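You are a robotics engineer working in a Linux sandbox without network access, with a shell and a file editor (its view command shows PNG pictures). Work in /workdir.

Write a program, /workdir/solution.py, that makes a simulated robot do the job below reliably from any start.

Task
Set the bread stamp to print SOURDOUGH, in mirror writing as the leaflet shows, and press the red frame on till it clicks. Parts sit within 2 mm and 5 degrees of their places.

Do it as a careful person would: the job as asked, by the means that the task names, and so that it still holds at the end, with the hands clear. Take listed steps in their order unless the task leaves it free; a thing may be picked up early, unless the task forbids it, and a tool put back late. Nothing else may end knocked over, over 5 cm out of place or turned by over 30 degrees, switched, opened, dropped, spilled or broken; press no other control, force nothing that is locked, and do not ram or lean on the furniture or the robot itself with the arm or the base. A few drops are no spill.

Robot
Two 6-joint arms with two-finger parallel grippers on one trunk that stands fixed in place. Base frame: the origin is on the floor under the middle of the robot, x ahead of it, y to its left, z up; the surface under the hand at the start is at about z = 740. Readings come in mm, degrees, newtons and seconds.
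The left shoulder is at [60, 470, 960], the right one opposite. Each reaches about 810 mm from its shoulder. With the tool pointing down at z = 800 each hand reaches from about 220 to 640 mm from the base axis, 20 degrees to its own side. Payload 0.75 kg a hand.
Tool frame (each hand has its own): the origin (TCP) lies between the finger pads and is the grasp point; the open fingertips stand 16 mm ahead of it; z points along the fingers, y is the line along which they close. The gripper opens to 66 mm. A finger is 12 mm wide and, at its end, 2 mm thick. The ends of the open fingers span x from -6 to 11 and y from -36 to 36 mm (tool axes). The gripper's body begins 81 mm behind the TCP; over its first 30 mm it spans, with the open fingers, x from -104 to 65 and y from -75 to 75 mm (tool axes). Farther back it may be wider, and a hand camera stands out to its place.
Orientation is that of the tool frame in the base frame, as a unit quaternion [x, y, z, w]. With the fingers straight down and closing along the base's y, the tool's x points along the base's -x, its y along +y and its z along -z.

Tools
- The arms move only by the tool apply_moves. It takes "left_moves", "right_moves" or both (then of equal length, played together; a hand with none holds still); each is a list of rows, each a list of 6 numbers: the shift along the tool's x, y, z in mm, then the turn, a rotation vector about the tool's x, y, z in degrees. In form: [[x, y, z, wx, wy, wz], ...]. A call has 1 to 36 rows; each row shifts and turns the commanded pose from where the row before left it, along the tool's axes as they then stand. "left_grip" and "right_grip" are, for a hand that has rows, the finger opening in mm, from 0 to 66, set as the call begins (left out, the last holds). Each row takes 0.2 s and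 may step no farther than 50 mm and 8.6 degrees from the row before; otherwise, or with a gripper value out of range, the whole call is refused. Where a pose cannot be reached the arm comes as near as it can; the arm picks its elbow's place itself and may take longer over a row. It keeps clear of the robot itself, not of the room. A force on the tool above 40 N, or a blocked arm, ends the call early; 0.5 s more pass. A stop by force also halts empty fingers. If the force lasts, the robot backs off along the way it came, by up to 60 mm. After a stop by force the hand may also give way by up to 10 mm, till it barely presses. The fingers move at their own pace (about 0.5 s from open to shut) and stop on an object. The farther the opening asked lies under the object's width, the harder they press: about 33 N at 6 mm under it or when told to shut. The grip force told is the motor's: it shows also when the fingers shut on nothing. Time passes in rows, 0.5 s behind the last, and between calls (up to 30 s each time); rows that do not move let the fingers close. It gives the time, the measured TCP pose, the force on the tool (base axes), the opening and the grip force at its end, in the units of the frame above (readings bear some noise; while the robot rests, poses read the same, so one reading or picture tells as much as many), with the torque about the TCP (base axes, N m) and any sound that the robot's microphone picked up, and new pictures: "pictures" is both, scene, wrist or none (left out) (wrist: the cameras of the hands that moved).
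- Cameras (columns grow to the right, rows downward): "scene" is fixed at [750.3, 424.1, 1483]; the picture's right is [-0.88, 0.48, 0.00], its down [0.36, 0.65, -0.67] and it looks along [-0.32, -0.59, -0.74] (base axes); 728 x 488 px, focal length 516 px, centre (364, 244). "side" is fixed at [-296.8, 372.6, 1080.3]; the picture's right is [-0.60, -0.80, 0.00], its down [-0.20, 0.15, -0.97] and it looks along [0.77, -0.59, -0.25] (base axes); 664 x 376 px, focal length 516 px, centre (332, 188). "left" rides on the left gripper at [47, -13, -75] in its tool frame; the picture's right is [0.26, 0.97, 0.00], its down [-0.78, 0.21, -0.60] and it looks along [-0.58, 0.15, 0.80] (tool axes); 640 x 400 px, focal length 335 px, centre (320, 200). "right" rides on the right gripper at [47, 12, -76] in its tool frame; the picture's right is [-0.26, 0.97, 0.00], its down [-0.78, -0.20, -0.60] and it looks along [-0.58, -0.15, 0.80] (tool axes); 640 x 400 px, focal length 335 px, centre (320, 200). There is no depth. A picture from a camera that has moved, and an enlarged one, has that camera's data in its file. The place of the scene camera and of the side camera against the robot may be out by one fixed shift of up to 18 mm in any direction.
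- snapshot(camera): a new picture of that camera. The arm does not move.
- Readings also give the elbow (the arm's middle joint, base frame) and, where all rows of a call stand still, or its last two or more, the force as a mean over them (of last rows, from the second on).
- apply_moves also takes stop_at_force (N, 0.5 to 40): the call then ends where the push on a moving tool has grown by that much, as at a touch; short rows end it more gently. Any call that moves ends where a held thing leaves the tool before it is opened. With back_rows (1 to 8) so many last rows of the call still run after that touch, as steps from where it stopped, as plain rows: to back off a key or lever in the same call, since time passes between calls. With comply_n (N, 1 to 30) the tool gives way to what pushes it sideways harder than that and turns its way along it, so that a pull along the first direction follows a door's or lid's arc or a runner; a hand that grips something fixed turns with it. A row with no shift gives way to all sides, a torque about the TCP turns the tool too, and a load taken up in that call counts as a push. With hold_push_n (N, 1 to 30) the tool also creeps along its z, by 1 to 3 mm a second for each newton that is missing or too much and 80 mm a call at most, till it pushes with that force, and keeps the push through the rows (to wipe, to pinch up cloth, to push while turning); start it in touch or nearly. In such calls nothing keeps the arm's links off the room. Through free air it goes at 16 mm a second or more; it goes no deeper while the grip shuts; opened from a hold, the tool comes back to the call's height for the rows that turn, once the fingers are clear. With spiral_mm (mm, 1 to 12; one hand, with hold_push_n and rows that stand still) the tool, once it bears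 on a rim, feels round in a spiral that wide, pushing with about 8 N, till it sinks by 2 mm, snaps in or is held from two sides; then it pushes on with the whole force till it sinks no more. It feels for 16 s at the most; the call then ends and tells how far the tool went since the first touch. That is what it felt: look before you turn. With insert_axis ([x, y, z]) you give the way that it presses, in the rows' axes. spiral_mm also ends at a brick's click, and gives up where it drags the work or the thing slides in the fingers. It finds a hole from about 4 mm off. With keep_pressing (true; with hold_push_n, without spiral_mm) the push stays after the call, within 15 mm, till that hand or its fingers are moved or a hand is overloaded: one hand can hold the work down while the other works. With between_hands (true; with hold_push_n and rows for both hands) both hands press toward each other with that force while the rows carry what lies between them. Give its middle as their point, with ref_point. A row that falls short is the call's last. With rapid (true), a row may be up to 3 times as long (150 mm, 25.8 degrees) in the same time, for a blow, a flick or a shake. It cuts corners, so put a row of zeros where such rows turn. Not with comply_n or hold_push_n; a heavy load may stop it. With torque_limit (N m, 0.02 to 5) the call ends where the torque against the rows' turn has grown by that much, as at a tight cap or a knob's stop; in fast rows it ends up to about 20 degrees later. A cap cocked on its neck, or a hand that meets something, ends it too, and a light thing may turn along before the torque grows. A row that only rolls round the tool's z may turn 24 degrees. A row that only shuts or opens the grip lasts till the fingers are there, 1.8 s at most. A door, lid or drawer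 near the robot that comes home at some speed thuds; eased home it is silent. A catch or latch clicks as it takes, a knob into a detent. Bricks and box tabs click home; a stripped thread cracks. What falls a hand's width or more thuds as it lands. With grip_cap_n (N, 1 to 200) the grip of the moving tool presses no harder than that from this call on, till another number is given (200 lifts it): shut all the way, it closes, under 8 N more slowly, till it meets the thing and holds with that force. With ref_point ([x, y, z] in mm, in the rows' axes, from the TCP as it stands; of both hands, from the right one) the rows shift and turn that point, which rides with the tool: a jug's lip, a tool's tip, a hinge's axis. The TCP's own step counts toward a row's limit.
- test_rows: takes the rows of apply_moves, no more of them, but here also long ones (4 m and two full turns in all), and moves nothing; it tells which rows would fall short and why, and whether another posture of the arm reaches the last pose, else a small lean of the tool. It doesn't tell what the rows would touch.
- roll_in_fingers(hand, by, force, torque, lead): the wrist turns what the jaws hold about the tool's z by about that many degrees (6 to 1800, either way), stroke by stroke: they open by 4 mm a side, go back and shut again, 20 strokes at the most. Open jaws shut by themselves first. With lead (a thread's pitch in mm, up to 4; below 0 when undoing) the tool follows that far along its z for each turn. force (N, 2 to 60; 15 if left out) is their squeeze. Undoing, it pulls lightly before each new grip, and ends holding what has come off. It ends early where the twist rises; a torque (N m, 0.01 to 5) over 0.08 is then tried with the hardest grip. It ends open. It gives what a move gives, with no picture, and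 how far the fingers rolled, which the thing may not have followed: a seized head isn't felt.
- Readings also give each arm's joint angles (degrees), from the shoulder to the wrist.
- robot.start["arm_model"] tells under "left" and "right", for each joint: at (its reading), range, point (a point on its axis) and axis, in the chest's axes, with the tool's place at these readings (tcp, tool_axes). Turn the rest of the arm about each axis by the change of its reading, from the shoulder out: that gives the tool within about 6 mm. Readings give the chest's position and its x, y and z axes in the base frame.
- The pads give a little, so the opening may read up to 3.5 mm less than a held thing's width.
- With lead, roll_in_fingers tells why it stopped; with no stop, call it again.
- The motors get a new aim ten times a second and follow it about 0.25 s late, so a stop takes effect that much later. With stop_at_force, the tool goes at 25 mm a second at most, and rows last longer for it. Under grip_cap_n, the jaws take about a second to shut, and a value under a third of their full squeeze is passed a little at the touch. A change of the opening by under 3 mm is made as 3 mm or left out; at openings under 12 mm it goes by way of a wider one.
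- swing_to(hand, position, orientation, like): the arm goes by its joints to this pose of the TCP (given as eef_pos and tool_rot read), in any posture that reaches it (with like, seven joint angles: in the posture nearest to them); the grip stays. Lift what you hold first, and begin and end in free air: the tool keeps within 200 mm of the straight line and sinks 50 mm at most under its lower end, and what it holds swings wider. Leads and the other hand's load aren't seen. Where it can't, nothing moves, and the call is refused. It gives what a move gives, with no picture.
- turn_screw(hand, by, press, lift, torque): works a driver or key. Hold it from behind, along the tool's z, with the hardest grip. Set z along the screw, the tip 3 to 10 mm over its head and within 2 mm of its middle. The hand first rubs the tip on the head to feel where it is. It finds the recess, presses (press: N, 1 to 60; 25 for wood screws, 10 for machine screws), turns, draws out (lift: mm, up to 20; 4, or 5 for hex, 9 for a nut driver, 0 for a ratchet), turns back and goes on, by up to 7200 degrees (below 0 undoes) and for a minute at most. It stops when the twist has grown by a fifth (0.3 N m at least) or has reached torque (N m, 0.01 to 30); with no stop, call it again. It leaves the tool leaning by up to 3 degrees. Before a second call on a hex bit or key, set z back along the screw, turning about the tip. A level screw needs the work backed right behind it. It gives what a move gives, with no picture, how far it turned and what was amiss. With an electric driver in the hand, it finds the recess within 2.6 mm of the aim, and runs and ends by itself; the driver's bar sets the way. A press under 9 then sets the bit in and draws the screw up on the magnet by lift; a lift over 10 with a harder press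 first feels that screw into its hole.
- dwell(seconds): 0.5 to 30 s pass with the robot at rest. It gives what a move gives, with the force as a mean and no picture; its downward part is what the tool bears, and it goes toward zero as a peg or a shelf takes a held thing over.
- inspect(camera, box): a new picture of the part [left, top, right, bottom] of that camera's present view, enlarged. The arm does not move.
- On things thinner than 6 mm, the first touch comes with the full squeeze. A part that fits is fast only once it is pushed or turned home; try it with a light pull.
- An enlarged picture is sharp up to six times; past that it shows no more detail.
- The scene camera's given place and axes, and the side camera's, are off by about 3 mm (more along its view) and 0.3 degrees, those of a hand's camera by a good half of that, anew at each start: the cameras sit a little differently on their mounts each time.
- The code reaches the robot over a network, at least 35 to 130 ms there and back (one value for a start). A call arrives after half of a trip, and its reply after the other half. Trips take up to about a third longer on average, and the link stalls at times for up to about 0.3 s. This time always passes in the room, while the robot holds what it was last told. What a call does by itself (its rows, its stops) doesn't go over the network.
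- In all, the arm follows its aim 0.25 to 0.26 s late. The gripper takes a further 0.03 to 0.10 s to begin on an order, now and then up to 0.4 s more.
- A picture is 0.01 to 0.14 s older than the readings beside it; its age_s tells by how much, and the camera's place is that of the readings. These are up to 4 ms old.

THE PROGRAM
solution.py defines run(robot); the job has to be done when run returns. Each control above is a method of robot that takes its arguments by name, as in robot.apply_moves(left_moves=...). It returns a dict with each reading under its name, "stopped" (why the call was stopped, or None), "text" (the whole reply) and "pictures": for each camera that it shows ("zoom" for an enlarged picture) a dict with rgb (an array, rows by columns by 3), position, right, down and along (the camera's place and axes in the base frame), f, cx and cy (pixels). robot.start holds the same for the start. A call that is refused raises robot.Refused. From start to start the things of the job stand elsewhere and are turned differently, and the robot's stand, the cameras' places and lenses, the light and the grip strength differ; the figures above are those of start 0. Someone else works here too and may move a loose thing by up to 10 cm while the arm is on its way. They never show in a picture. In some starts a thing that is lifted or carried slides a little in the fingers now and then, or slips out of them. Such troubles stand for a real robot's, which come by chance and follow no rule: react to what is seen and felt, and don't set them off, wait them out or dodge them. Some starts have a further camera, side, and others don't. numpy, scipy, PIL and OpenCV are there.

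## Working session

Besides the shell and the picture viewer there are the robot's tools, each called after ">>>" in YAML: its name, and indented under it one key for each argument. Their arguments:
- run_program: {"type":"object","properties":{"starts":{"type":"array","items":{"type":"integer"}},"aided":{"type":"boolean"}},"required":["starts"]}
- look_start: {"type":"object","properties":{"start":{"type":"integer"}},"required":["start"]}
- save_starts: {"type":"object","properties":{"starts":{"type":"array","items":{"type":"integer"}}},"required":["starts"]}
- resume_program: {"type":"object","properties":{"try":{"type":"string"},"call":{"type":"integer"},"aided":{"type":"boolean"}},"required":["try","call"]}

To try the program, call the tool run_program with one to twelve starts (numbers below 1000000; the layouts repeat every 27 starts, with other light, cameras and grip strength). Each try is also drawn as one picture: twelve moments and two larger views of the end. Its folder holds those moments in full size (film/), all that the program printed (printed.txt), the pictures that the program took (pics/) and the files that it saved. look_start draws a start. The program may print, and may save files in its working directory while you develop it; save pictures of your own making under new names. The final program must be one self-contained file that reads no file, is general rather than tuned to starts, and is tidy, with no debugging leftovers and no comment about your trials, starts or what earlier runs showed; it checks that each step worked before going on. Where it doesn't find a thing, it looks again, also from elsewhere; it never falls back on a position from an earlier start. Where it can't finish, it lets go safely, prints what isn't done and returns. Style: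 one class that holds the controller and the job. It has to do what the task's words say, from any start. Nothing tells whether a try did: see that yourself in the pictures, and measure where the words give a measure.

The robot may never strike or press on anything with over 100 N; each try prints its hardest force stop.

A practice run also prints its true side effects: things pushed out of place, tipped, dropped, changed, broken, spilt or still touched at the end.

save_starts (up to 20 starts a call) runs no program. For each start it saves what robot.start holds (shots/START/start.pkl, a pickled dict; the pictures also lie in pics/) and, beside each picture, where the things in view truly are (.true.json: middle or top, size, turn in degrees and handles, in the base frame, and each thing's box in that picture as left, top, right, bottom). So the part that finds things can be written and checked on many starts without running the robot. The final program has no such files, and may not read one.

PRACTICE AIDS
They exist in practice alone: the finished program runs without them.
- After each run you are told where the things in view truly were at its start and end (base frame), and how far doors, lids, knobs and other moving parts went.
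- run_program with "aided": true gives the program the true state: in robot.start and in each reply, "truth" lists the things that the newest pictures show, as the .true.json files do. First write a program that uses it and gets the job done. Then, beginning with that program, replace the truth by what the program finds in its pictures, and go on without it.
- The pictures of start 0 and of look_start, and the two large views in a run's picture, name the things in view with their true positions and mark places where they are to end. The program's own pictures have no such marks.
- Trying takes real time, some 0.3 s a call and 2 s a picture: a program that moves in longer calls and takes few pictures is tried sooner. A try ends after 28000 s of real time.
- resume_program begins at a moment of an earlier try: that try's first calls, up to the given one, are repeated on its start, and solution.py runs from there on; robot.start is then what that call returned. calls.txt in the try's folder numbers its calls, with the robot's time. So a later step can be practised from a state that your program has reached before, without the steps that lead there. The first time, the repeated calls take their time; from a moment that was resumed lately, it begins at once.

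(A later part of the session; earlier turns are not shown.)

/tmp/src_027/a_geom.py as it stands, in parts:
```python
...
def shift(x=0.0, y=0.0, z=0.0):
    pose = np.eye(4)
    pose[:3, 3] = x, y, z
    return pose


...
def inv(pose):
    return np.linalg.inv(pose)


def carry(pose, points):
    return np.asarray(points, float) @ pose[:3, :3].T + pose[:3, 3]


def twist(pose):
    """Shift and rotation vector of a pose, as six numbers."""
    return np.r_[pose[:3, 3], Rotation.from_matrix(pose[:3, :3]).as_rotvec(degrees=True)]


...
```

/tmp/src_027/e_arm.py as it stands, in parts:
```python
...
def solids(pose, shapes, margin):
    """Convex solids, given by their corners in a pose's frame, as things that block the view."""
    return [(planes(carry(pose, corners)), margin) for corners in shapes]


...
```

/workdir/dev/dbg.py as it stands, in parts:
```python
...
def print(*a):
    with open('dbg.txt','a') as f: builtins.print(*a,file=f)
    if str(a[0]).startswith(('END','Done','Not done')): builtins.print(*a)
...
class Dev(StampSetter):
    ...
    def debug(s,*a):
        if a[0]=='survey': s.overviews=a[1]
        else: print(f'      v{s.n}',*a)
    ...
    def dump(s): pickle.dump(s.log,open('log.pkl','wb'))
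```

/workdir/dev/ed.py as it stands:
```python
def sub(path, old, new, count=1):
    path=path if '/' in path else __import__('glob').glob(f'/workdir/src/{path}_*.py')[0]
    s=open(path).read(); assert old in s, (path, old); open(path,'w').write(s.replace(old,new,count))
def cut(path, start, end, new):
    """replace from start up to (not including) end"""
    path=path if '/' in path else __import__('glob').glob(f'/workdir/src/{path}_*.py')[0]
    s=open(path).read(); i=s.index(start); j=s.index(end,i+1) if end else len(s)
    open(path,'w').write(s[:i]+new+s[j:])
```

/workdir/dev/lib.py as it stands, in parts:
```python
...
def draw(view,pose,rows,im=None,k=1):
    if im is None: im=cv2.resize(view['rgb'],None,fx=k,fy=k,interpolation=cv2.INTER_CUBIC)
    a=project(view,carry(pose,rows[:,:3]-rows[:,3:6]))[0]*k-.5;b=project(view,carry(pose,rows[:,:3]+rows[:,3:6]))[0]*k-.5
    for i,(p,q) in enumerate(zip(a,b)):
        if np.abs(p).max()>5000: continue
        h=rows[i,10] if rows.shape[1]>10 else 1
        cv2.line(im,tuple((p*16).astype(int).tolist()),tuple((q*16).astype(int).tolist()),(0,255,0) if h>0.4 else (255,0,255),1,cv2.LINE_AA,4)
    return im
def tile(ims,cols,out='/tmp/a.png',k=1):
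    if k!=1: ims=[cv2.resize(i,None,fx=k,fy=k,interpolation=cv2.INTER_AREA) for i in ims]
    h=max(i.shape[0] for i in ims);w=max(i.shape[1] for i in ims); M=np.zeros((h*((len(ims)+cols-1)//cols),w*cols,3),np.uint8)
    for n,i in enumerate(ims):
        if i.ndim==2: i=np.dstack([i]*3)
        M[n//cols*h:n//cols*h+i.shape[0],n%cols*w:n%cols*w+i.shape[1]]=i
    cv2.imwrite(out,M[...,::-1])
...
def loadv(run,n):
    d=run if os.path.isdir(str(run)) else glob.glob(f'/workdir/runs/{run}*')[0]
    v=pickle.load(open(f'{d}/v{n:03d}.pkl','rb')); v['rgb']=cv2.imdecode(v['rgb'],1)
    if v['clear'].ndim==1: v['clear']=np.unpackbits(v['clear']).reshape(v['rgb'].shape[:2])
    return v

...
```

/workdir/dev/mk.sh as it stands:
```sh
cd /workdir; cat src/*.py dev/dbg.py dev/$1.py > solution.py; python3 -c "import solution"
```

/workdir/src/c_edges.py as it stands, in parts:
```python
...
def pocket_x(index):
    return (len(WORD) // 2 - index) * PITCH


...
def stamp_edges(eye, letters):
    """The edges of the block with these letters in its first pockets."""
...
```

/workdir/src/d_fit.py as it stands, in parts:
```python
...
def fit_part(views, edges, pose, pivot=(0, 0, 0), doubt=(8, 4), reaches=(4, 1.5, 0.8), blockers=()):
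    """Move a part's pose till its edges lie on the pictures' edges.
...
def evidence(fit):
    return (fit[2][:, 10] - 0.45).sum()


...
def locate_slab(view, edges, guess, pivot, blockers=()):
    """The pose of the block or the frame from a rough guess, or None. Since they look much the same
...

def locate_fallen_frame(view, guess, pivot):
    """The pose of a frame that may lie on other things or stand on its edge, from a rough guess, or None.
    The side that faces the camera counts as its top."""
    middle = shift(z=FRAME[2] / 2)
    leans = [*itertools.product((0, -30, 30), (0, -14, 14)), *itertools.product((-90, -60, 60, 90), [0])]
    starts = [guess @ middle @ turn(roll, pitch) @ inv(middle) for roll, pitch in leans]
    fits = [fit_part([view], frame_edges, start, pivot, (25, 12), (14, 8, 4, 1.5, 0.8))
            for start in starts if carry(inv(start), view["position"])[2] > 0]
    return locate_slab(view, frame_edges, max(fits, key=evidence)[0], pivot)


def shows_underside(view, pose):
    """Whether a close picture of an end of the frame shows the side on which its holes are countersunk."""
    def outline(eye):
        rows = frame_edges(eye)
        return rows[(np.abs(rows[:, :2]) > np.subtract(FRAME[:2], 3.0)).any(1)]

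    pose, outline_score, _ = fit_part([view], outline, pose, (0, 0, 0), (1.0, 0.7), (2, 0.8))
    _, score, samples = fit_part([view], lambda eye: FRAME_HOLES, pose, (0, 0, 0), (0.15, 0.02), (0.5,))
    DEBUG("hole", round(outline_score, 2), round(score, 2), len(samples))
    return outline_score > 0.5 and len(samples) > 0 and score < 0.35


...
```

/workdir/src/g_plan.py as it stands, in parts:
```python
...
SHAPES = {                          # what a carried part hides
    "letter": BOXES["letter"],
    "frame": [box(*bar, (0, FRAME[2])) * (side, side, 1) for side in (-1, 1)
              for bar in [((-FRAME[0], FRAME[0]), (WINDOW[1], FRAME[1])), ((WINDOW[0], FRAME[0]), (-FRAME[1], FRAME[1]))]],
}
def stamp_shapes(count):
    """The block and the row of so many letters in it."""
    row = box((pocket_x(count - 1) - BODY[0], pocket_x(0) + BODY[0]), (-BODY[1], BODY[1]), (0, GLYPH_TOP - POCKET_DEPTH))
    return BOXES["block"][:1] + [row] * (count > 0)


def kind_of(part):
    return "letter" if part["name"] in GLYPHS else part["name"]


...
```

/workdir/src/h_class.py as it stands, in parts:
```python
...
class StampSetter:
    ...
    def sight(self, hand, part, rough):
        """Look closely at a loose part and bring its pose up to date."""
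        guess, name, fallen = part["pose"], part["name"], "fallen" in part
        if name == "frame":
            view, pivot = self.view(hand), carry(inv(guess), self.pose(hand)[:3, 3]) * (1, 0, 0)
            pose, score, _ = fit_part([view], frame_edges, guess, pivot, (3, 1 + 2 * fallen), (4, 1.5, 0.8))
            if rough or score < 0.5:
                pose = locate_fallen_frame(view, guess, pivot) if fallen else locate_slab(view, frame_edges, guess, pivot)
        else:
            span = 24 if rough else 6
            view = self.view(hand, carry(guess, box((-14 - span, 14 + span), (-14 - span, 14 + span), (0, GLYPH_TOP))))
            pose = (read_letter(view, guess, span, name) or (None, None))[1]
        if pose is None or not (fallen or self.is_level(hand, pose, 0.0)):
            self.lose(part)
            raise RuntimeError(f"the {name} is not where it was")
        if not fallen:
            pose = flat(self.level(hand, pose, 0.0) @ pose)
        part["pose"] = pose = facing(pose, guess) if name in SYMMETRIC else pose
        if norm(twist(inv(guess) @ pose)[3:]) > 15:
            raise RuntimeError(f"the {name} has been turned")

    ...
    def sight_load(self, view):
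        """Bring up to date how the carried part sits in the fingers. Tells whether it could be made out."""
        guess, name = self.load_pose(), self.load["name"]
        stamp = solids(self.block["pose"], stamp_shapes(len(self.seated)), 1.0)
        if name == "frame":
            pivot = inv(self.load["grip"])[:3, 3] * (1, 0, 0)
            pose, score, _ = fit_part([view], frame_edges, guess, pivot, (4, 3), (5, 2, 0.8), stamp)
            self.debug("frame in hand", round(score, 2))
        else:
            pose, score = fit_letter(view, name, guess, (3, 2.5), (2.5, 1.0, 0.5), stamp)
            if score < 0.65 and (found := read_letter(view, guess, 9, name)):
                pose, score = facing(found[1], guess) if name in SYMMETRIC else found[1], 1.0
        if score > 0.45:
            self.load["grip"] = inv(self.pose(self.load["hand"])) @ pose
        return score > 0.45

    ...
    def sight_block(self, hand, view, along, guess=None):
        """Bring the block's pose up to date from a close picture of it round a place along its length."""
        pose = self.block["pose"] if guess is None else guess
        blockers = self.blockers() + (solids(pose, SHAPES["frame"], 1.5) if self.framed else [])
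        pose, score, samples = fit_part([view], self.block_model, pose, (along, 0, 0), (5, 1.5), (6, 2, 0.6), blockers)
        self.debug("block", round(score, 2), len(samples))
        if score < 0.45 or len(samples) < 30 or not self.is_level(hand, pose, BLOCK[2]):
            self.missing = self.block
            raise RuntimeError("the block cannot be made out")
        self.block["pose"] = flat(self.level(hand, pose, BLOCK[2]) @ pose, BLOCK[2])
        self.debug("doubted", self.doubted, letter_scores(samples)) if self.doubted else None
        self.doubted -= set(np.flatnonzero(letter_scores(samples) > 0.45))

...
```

View /tmp/a.png

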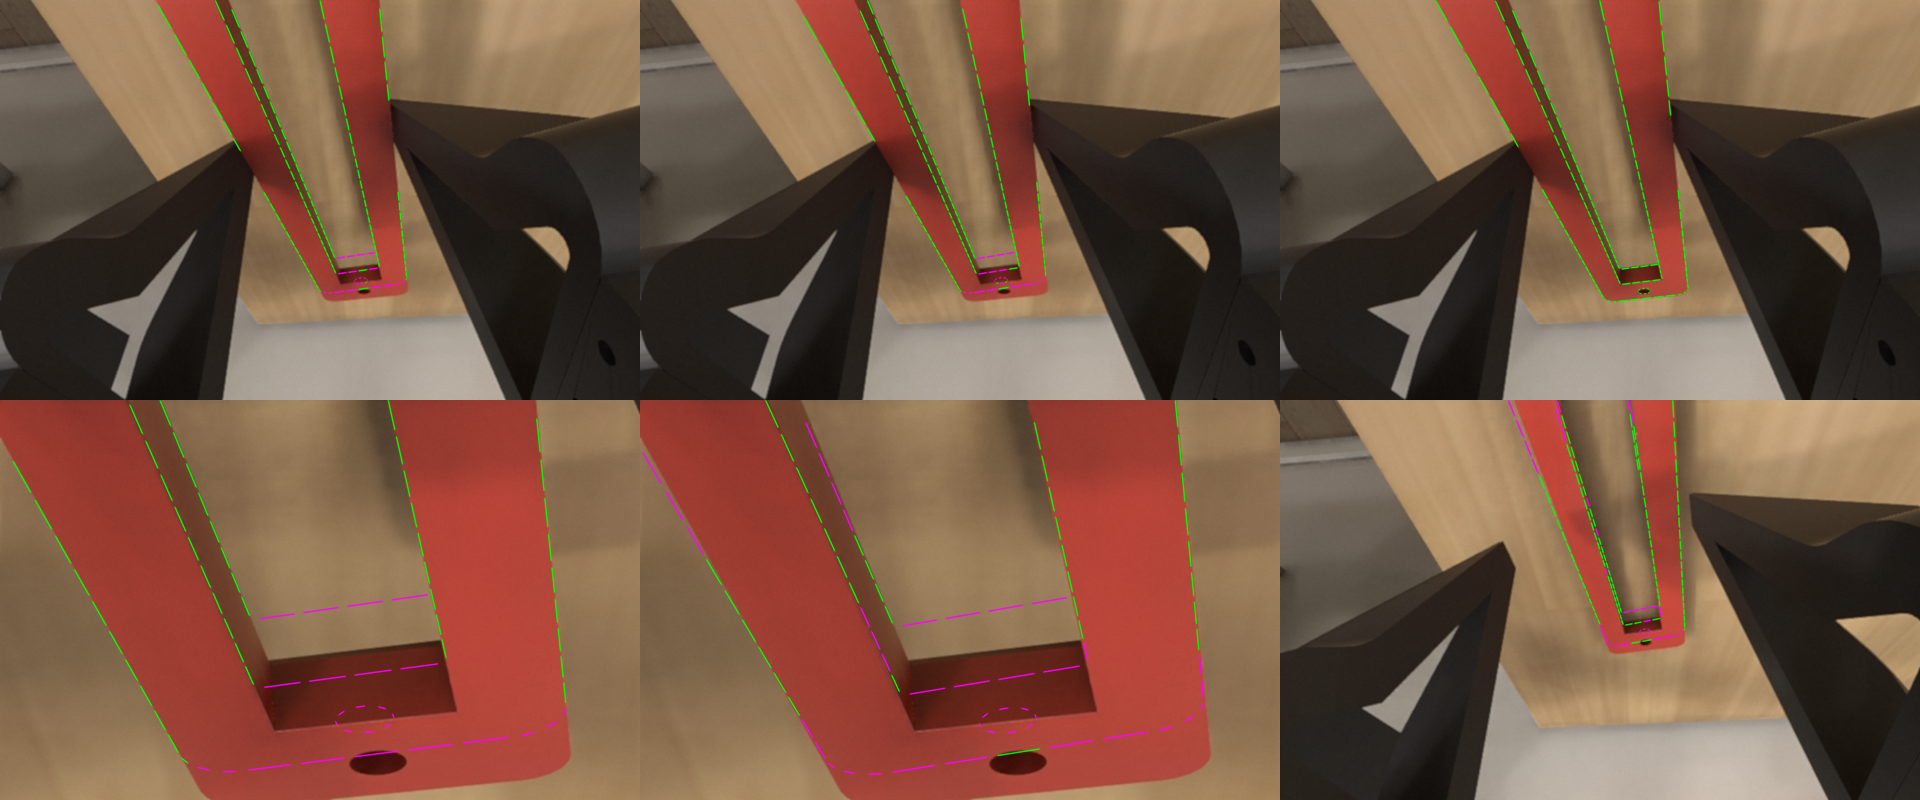

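```bash
cd /workdir; cat > dev/t28.py <<'EOF'
exec(open('/workdir/dev/lib.py').read())
ims=[]
for n in (187,188,189):
    v=loadv('040_start91',n); g=v['block']['pose']; bl=solids(v['tool']@v['load']['grip'],SHAPES['frame'],1.5)
    E=lambda eye: stamp_edges(eye,v['seated'])
    p,s,r=fit_part([v],E,g,(0,0,0),(5,1.5),(6,2,.6),bl); print(n,twist(inv(g)@p),s,len(r)); ims.append(draw(v,p,r))
    t=time.time(); p=locate_slab(v,E,g,(0,0,0),bl); print('  ',p is not None and twist(inv(g)@p),time.time()-t)
    if p is None: p=g
    p,s,r=fit_part([v],E,p,(0,0,0),(5,1.5),(6,2,.6),bl); print('  ',twist(inv(g)@p),s,len(r)); ims.append(draw(v,p,r))
tile([ims[i] for i in (0,2,4,1,3,5)],3)
EOF
python3 dev/t28.py; grep -h " block 0" runs/036*/dbg.txt runs/040*/dbg.txt runs/027*/dbg.txt | awk '{print $3,$4}' | sort -n | head -50 | tr '\n' ';'; grep -h " block 0" runs/036*/dbg.txt runs/040*/dbg.txt runs/027*/dbg.txt | wc -l
```

```text
187 [ -7.92   4.52 -10.33  -1.99  -2.26  -2.13] 0.6042007254612295 524
       pitch [85, 160] 0.75
   [13.13  3.74 -9.54 -2.22 -2.45 -2.24] 3.960322380065918
   [13.13  3.74 -9.53 -2.22 -2.45 -2.24] 0.7402293750812351 541
188 [-2.   -1.61  1.02  0.59  0.7   0.41] 0.6548726071829313 83
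       pitch [22, 35] 0.85
   [-5.85 -1.53  0.85  0.69  0.25  0.3 ] 1.8731160163879395
   [-5.23 -1.59  1.02  0.62  0.37  0.33] 0.8587429502807483 92
189 [-1.19 -1.02  2.61  0.41  0.48  0.71] 0.41347261900872156 569
       pitch [57, 168] 0.73
   [-13.13  -0.33   1.26   0.86   1.48   0.39] 3.882713794708252
   [-13.14  -0.31   1.25   0.91   1.49   0.38] 0.7212685882764245 608
0.44 558;0.47 179;0.54 200;0.56 207;0.56 453;0.57 429;0.59 195;0.59 436;0.59 438;0.59 99;0.6 181;0.6 199;0.6 201;0.6 226;0.61 177;0.61 180;0.61 196;0.61 336;0.61 440;0.61 459;0.61 478;0.62 187;0.62 257;0.62 314;0.62 348;0.62 358;0.62 368;0.62 427;0.63 196;0.63 198;0.63 202;0.63 221;0.63 457;0.64 170;0.64 173;0.64 191;0.64 195;0.64 209;0.64 210;0.64 337;0.64 429;0.64 547;0.65 176;0.65 182;0.65 190;0.65 193;0.65 201;0.65 222;0.65 319;0.65 397;3254
```

View /tmp/a.png

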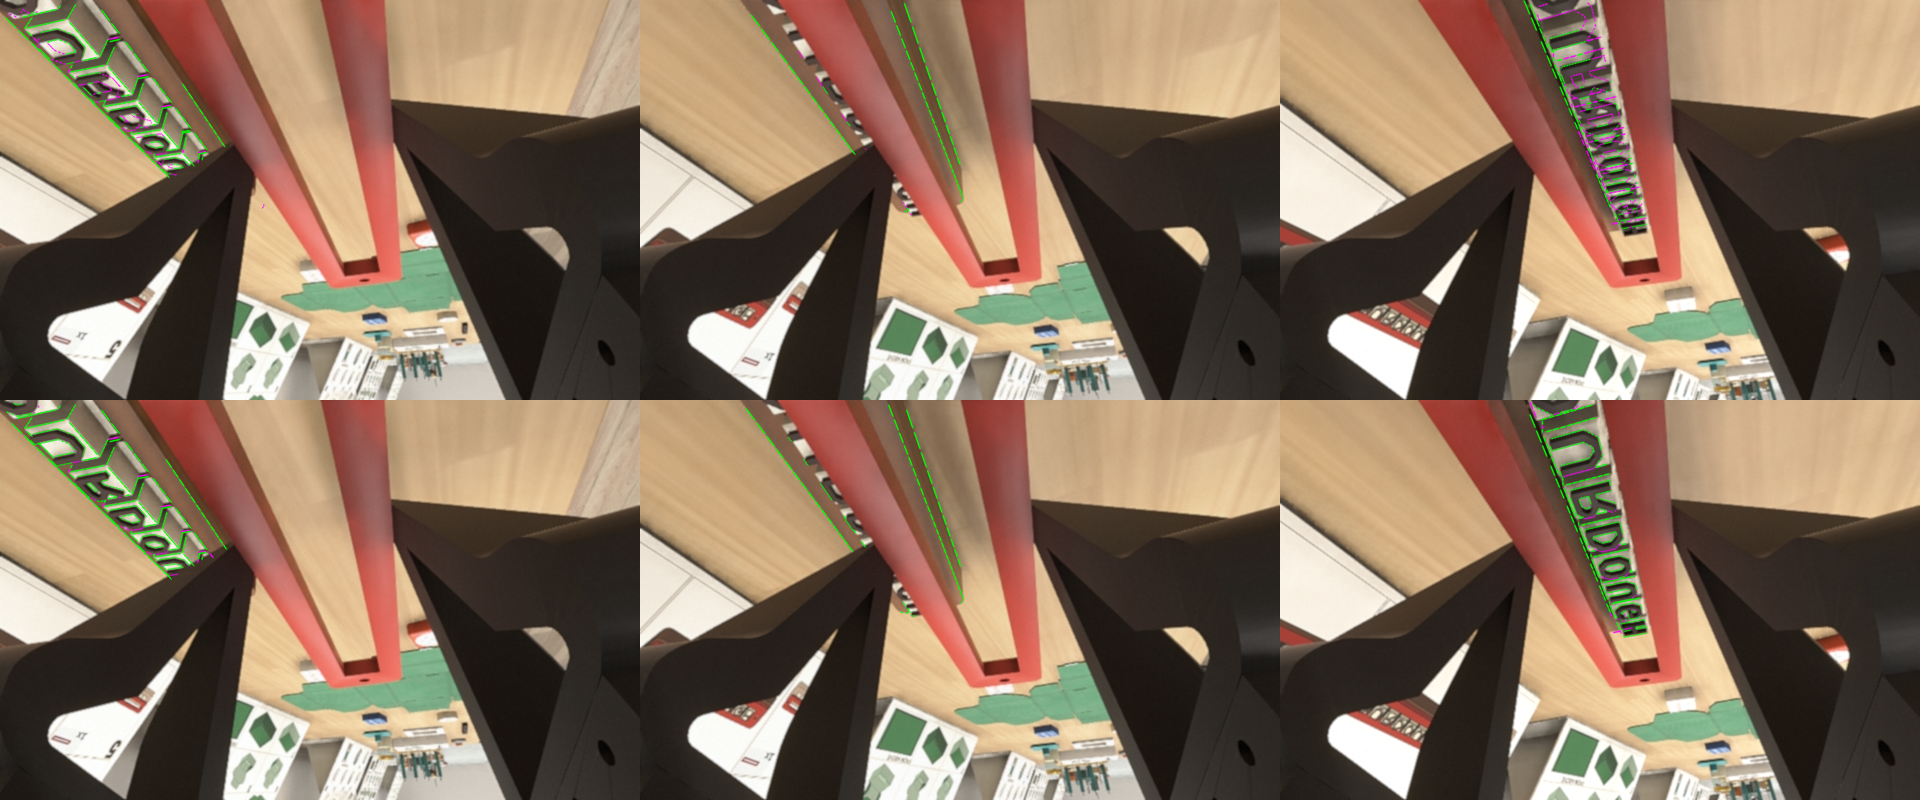

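```bash
cd /workdir; nproc; cat > dev/t29.py <<'EOF'
import os; os.environ['OMP_NUM_THREADS']=os.environ['OPENBLAS_NUM_THREADS']='1'
exec(open('/workdir/dev/lib.py').read())
from multiprocessing import Pool
cv2.setNumThreads(1)
def DEBUG(*a): pass
def job(a):
    run,n,score=a; v=loadv(run,n); g=v['block']['pose']
    ld=v['load']; bl=solids(v['tool']@ld['grip'],SHAPES[kind_of(ld)],1.5)
    piv=(0 if ld['name']=='frame' else pocket_x(len(v['seated'])),0,0)
    E=lambda eye: stamp_edges(eye,v['seated'])
    fits=[fit_part([v],E,g@shift(al),piv,(5,1.5),(6,2,.6),bl) for al in (0,-7,7,-14,14)]
    return run,n,ld['name'],[((inv(g)@f[0])[0,3],f[1],evidence(f)) for f in fits]
jobs=[]
for d in sorted(glob.glob('/workdir/runs/036*')+glob.glob('/workdir/runs/040*')+glob.glob('/workdir/runs/027*')):
    L=open(d+'/dbg.txt').read().split('\n')
    for i,l in enumerate(L):
        m=re.match(r'\s+v(\d+) block (\S+) (\d+)',l)
        if m and ' off [' in L[i+1] and (float(m[2])<0.72 or 'frame in hand' in L[i-1]+L[i-2]): jobs.append((d,int(m[1]),float(m[2])))
print(len(jobs))
with Pool(os.cpu_count()) as p: R=p.map(job,jobs,4)
pickle.dump(R,open('/tmp/t29.pkl','wb'))
for run,n,name,f in R:
    b=max(f,key=lambda x:x[2])
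    if abs(b[0]-f[0][0])>1.0: print(run[-11:],n,name,np.array(f[0]),np.array(b))
EOF
time python3 dev/t29.py
```

```text
2
327
027_start49 94 O [-0.69  0.65 36.29] [20.3   0.76 39.28]
027_start49 105 U [-0.51  0.71 36.22] [20.48  0.81 36.86]
027_start50 144 frame [-1.75  0.91 34.02] [-4.15  0.91 34.97]
040_start90 150 frame [-0.99  0.81 33.41] [-5.49  0.81 34.07]
040_start91 188 frame [-2.    0.65 17.  ] [-5.48  0.86 38.08]
real	2m15.962s
user	4m24.996s
sys	0m0.693s
```

```bash
cd /workdir; cat > /tmp/p.py <<'EOF'
exec(open('/workdir/dev/ed.py').read())
sub('d','''def locate_fallen_frame(view, guess, pivot):''','''def fit_frame(view, guess, pivot, doubt, blockers=()):
    """The pose of the frame from a good guess, and its score. Only an end tells where it is along its length."""
    fits = [fit_part([view], frame_edges, guess @ shift(along), pivot, doubt, (5, 2, 0.8), blockers)
            for along in (0, -7, 7, -14, 14)]
    return max(fits, key=lambda fit: evidence(fit) - 0.4 * abs((inv(guess) @ fit[0])[0, 3]))[:2]


def locate_fallen_frame(view, guess, pivot):''')
sub('h','''            pose, score, _ = fit_part([view], frame_edges, guess, pivot, (3, 1 + 2 * fallen), (4, 1.5, 0.8))
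''','''            pose, score = fit_frame(view, guess, pivot, (3, 1.5 + 1.5 * fallen))
            self.debug("frame on table", round(score, 2), twist(inv(guess) @ pose))
''')
sub('h','''            pose, score, _ = fit_part([view], frame_edges, guess, pivot, (4, 3), (5, 2, 0.8), stamp)
''','''            pose, score = fit_frame(view, guess, pivot, (4, 3), stamp)
''')
sub('d','return outline_score > 0.5 and len(samples) > 0','return outline_score > 0.8 and len(samples) > 0')
sub('h','''        self.debug("block", round(score, 2), len(samples))
''','''        self.debug("block", round(score, 2), len(samples))
        if score < 0.55 and guess is None:
            found = locate_slab(view, self.block_model, self.block["pose"], (along, 0, 0), blockers)
            if found is not None:
                return self.sight_block(hand, view, along, found)
''')
EOF
python3 /tmp/p.py
cat > dev/t30.py <<'EOF'
import os; os.environ['OMP_NUM_THREADS']=os.environ['OPENBLAS_NUM_THREADS']='1'
exec(open('/workdir/dev/lib.py').read())
from multiprocessing import Pool
cv2.setNumThreads(1)
def DEBUG(*a): pass
def job(a):
    run,n=a; v=loadv(run,n); ld=v['load']
    if ld and ld['name']=='frame':
        g=v['tool']@ld['grip']; piv=inv(ld['grip'])[:3,3]*(1,0,0); bl=solids(v['block']['pose'],stamp_shapes(len(v['seated'])),1.0)
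        o=fit_part([v],frame_edges,g,piv,(4,3),(5,2,.8),bl); nw=fit_frame(v,g,piv,(4,3),bl); k='hand'
    else:
        g=v['frame']['pose']; piv=carry(inv(g),v['tool'][:3,3])*(1,0,0); f='fallen' in v['frame']
        o=fit_part([v],frame_edges,g,piv,(3,1+2*f),(4,1.5,.8)); nw=fit_frame(v,g,piv,(3,1.5+1.5*f)); k='table'
    return run,n,k,o[1],nw[1],twist(inv(g)@o[0]),twist(inv(g)@nw[0])
jobs=[]
for d in sorted(glob.glob('/workdir/runs/036*')+glob.glob('/workdir/runs/040*')+glob.glob('/workdir/runs/027*')+glob.glob('/workdir/runs/029*')):
    L=open(d+'/dbg.txt').read().split('\n'); took=False
    for i,l in enumerate(L):
        if l.startswith('TAKE'): took='frame' in l
        m=re.match(r'\s+v(\d+) frame in hand',l)
        if m:
            n=int(m[1]); jobs.append((d,n))
            if took and L[i-1].startswith('   width') : jobs.append((d,n-1))
            took=False
print(len(jobs))
with Pool(2) as p: R=p.map(job,jobs,4)
for r in R:
    if abs(r[5][0]-r[6][0])>1.5 or r[4]<.6: print(r[0][-11:],*r[1:3],np.array(r[3:5]),r[5],r[6])
for k in ('hand','table'): print(k,np.percentile([r[3:5] for r in R if r[2]==k],[0,5,50],axis=0).T)
EOF
time python3 dev/t30.py
```

```text
464
029_start59 144 table [0.81 0.93] [-0.3   1.22  2.7   0.14 -0.41  0.08] [ 3.18  1.3   2.92  0.64 -0.8   0.14]
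029_start62 136 table [0.91 0.94] [ 1.73  1.61  3.62 -0.68  0.09  0.32] [ 5.15  1.5   3.97 -1.33  0.57  0.43]
029_start63 218 hand [0.87 0.87] [-1.53 -0.86 -0.09 -0.39 -0.32 -0.42] [-3.9  -0.79 -0.3  -0.12 -0.53 -0.45]
029_start63 217 table [0.91 0.92] [-2.44 -2.71  0.02 -0.28  0.02  0.02] [-5.66 -2.67 -0.21 -0.17 -0.47 -0.07]
029_start63 224 table [0.84 0.85] [-2.56 -1.85  0.76 -1.11  0.27  0.08] [-6.1  -1.82  0.59 -0.84 -0.32 -0.01]
029_start63 234 hand [0.67 0.87] [ 8.79 -1.35 -2.98 -0.2   4.47 -0.11] [-6.   -1.22 -2.07  0.4   4.57 -0.09]
029_start64 162 hand [0.41 0.46] [-1.85 -1.61 -2.72  0.37  0.42  2.3 ] [ 5.97 -1.02 -3.89  0.46 -1.21  1.88]
029_start64 163 hand [0.49 0.49] [-4.06 -0.96 -5.65 -1.41 -3.81  1.46] [-4.06 -0.96 -5.65 -1.41 -3.81  1.46]
029_start64 164 hand [0.8  0.93] [-0.63  0.66 -2.01  0.54 -2.56 -0.96] [ 5.7   0.59 -1.77  0.77 -2.48 -0.93]
029_start64 166 hand [0.95 0.94] [ 0.72  0.62  0.28 -0.15  0.53  0.09] [ 2.29  0.58  0.46 -0.37  0.82  0.13]
029_start66 132 table [0.93 0.94] [-2.72 -3.42  1.   -0.13  0.09 -0.1 ] [-5.82 -3.38  0.76 -0.   -0.37 -0.15]
029_start66 139 table [0.29 0.28] [ 0.26 -3.76  0.71 -4.55 -1.22 -0.69] [ 0.24 -3.77  0.61 -4.46 -1.21 -0.7 ]
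029_start67 159 hand [0.97 0.92] [-0.17  0.21 -0.25  0.14 -0.54 -0.04] [ 2.12  0.13  0.04 -0.53 -0.18 -0.01]
036_start71 144 hand [0.94 0.91] [-0.06  0.17  0.27 -0.09  0.09 -0.09] [ 1.92  0.11  0.38 -0.31  0.33 -0.01]
036_start75 173 hand [0.23 0.28] [ 0.98  1.27  3.29 -0.61 -0.52  0.83] [-8.16  1.11 -1.61  0.5   3.79  0.66]
036_start75 183 hand [0.95 0.91] [-0.48 -0.28 -0.12 -0.66  0.82 -0.06] [ 2.23 -0.36 -0.43 -1.14  1.19 -0.11]
036_start78 140 hand [0.96 0.94] [-0.32  0.09  0.1  -0.25  0.05  0.02] [ 1.79  0.04  0.25 -0.48  0.3   0.08]
040_start83 159 hand [0.93 0.93] [-0.11 -0.27 -0.22 -0.43  0.03 -0.  ] [-2.24 -0.23 -0.39 -0.26 -0.24 -0.05]
040_start83 162 hand [0.96 0.93] [-0.29  0.39  0.09  0.09  0.11 -0.03] [ 2.54  0.32  0.33 -0.33  0.42  0.  ]
040_start88 186 hand [0.92 0.91] [ 0.02 -0.17 -0.11 -0.2  -0.02  0.18] [ 2.51 -0.19  0.07 -0.39  0.22  0.22]
040_start90 145 table [0.29 0.3 ] [-0.    1.22  0.93 -0.4   0.09  0.09] [ 0.02  1.24  0.79 -0.66  0.16  0.12]
040_start91 204 hand [0.78 0.91] [ 2.9  -0.37 -1.45 -2.03  2.08 -0.3 ] [-7.83 -0.41 -0.8  -2.72  2.25 -0.26]
040_start91 203 table [0.59 0.83] [ 1.14 -7.93 -1.17  0.33  0.16 -1.14] [-7.69 -8.44 -1.85 -1.12  1.37 -1.7 ]
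hand [[0.23 0.8  0.92]
 [0.28 0.81 0.92]]
table [[0.29 0.58 0.91]
 [0.28 0.81 0.91]]
real	1m12.589s
user	2m19.950s
sys	0m0.766s
```

```bash
cd /workdir; cat > /tmp/p.py <<'EOF'
exec(open('/workdir/dev/ed.py').read())
sub('d','''    return max(fits, key=lambda fit: evidence(fit) - 0.4 * abs((inv(guess) @ fit[0])[0, 3]))[:2]''','''    return max(fits, key=lambda fit: fit[1] + 0.04 * (fit is fits[0]))[:2]''')
EOF
python3 /tmp/p.py; time python3 dev/t30.py; sed -n 440,500p runs/040_start87/dbg.txt | cut -c1-150 | grep -v "^   t="
```

```text
464
029_start59 144 table [0.81 0.93] [-0.3   1.22  2.7   0.14 -0.41  0.08] [ 3.18  1.3   2.92  0.64 -0.8   0.14]
029_start63 234 hand [0.67 0.87] [ 8.79 -1.35 -2.98 -0.2   4.47 -0.11] [-6.   -1.22 -2.07  0.4   4.57 -0.09]
029_start64 162 hand [0.41 0.46] [-1.85 -1.61 -2.72  0.37  0.42  2.3 ] [ 5.97 -1.02 -3.89  0.46 -1.21  1.88]
029_start64 163 hand [0.49 0.49] [-4.06 -0.96 -5.65 -1.41 -3.81  1.46] [-4.06 -0.96 -5.65 -1.41 -3.81  1.46]
029_start64 164 hand [0.8  0.93] [-0.63  0.66 -2.01  0.54 -2.56 -0.96] [ 5.7   0.59 -1.77  0.77 -2.48 -0.93]
029_start66 139 table [0.29 0.28] [ 0.26 -3.76  0.71 -4.55 -1.22 -0.69] [ 0.24 -3.77  0.61 -4.46 -1.21 -0.7 ]
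036_start75 173 hand [0.23 0.28] [ 0.98  1.27  3.29 -0.61 -0.52  0.83] [-8.16  1.11 -1.61  0.5   3.79  0.66]
040_start90 145 table [0.29 0.3 ] [-0.    1.22  0.93 -0.4   0.09  0.09] [ 0.02  1.24  0.79 -0.66  0.16  0.12]
040_start91 204 hand [0.78 0.91] [ 2.9  -0.37 -1.45 -2.03  2.08 -0.3 ] [-7.83 -0.41 -0.8  -2.72  2.25 -0.26]
040_start91 203 table [0.59 0.83] [ 1.14 -7.93 -1.17  0.33  0.16 -1.14] [-7.69 -8.44 -1.85 -1.12  1.37 -1.7 ]
hand [[0.23 0.8  0.92]
 [0.28 0.81 0.92]]
table [[0.29 0.58 0.91]
 [0.28 0.81 0.91]]
      checkpoint 420 step
TAKE right frame [ 588. -280.] -90 spin -0 tilt -0 x -0 q [ 21.  65.  49.  -3.  62. 112.] cpu 158.1
       pitch [63, 87] 0.89
   width 42.9
      v154 frame in hand 0.94
      v154 load moved [ 0.99 -1.56  0.65 -1.15  0.18 -0.05]
       hole 0.96 0.82 8
HEARD 433 [] stopped in row 11 (right hand): the held thing left the tool; the commanded pose is now the measured one {}
Setback: the right arm was stopped: stopped in row 11 (right hand): the held thing left the tool; the commanded pose is now the measured one
      checkpoint 433 step
Setback: the frame is not in the fingers
      checkpoint 433 step
       pitch [92, 115] 0.97
       pitch [175, 389] 0.86
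      v158 fallen [ 602.6  -214.85  735.62   -1.62   -3.13  112.13] [ 134.19  126.74  -34.38   -1.2     4.07 -160.08]
      checkpoint 438 step
TAKE right frame [ 603. -215.] 112 spin 180 tilt -0 x -15 q [24. 74. 35. -2. 66. 93.] cpu 173.1
       pitch [68, 117] 0.94
   width 42.9
      v161 frame in hand 0.95
      v161 load moved [-0.15  1.97 -0.48 -0.   -0.14  0.12]
       hole 0.96 0.8 8
HEARD 450 [] stopped in row 6 (right hand): the held thing left the tool; the commanded pose is now the measured one {}
Setback: the right arm was stopped: stopped in row 6 (right hand): the held thing left the tool; the commanded pose is now the measured one
      checkpoint 450 step
Setback: the frame is not in the fingers
      checkpoint 450 step
       pitch [61, 105] 0.96
       pitch [162, 462] 0.85
      v164 fallen [ 548.27 -147.33  742.05    0.81   -0.72  103.44] [  66.11   73.59  -27.95   -1.4    -0.06 -168.81]
      checkpoint 454 step
TAKE right frame [ 548. -147.] 103 spin -0 tilt -10 x -17 q [ 29.  68.  44.   9.  62. -78.] cpu 188.8
       pitch [78, 101] 0.95
   width 42.9
      v167 frame in hand 0.95
      v167 load moved [ 0.15 -1.24  0.14  0.35  0.05  0.46]
       hole 0.96 0.87 8
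      v169 frame in hand 0.94
       pitch [17, 20] 0.91
      v170 frame in hand 0.92
real	1m13.204s
user	2m21.985s
sys	0m0.668s
```

```bash
cd /workdir; sh dev/mk.sh drop; cp -r src dev/keep/src_041
```

```text
(no output)
```

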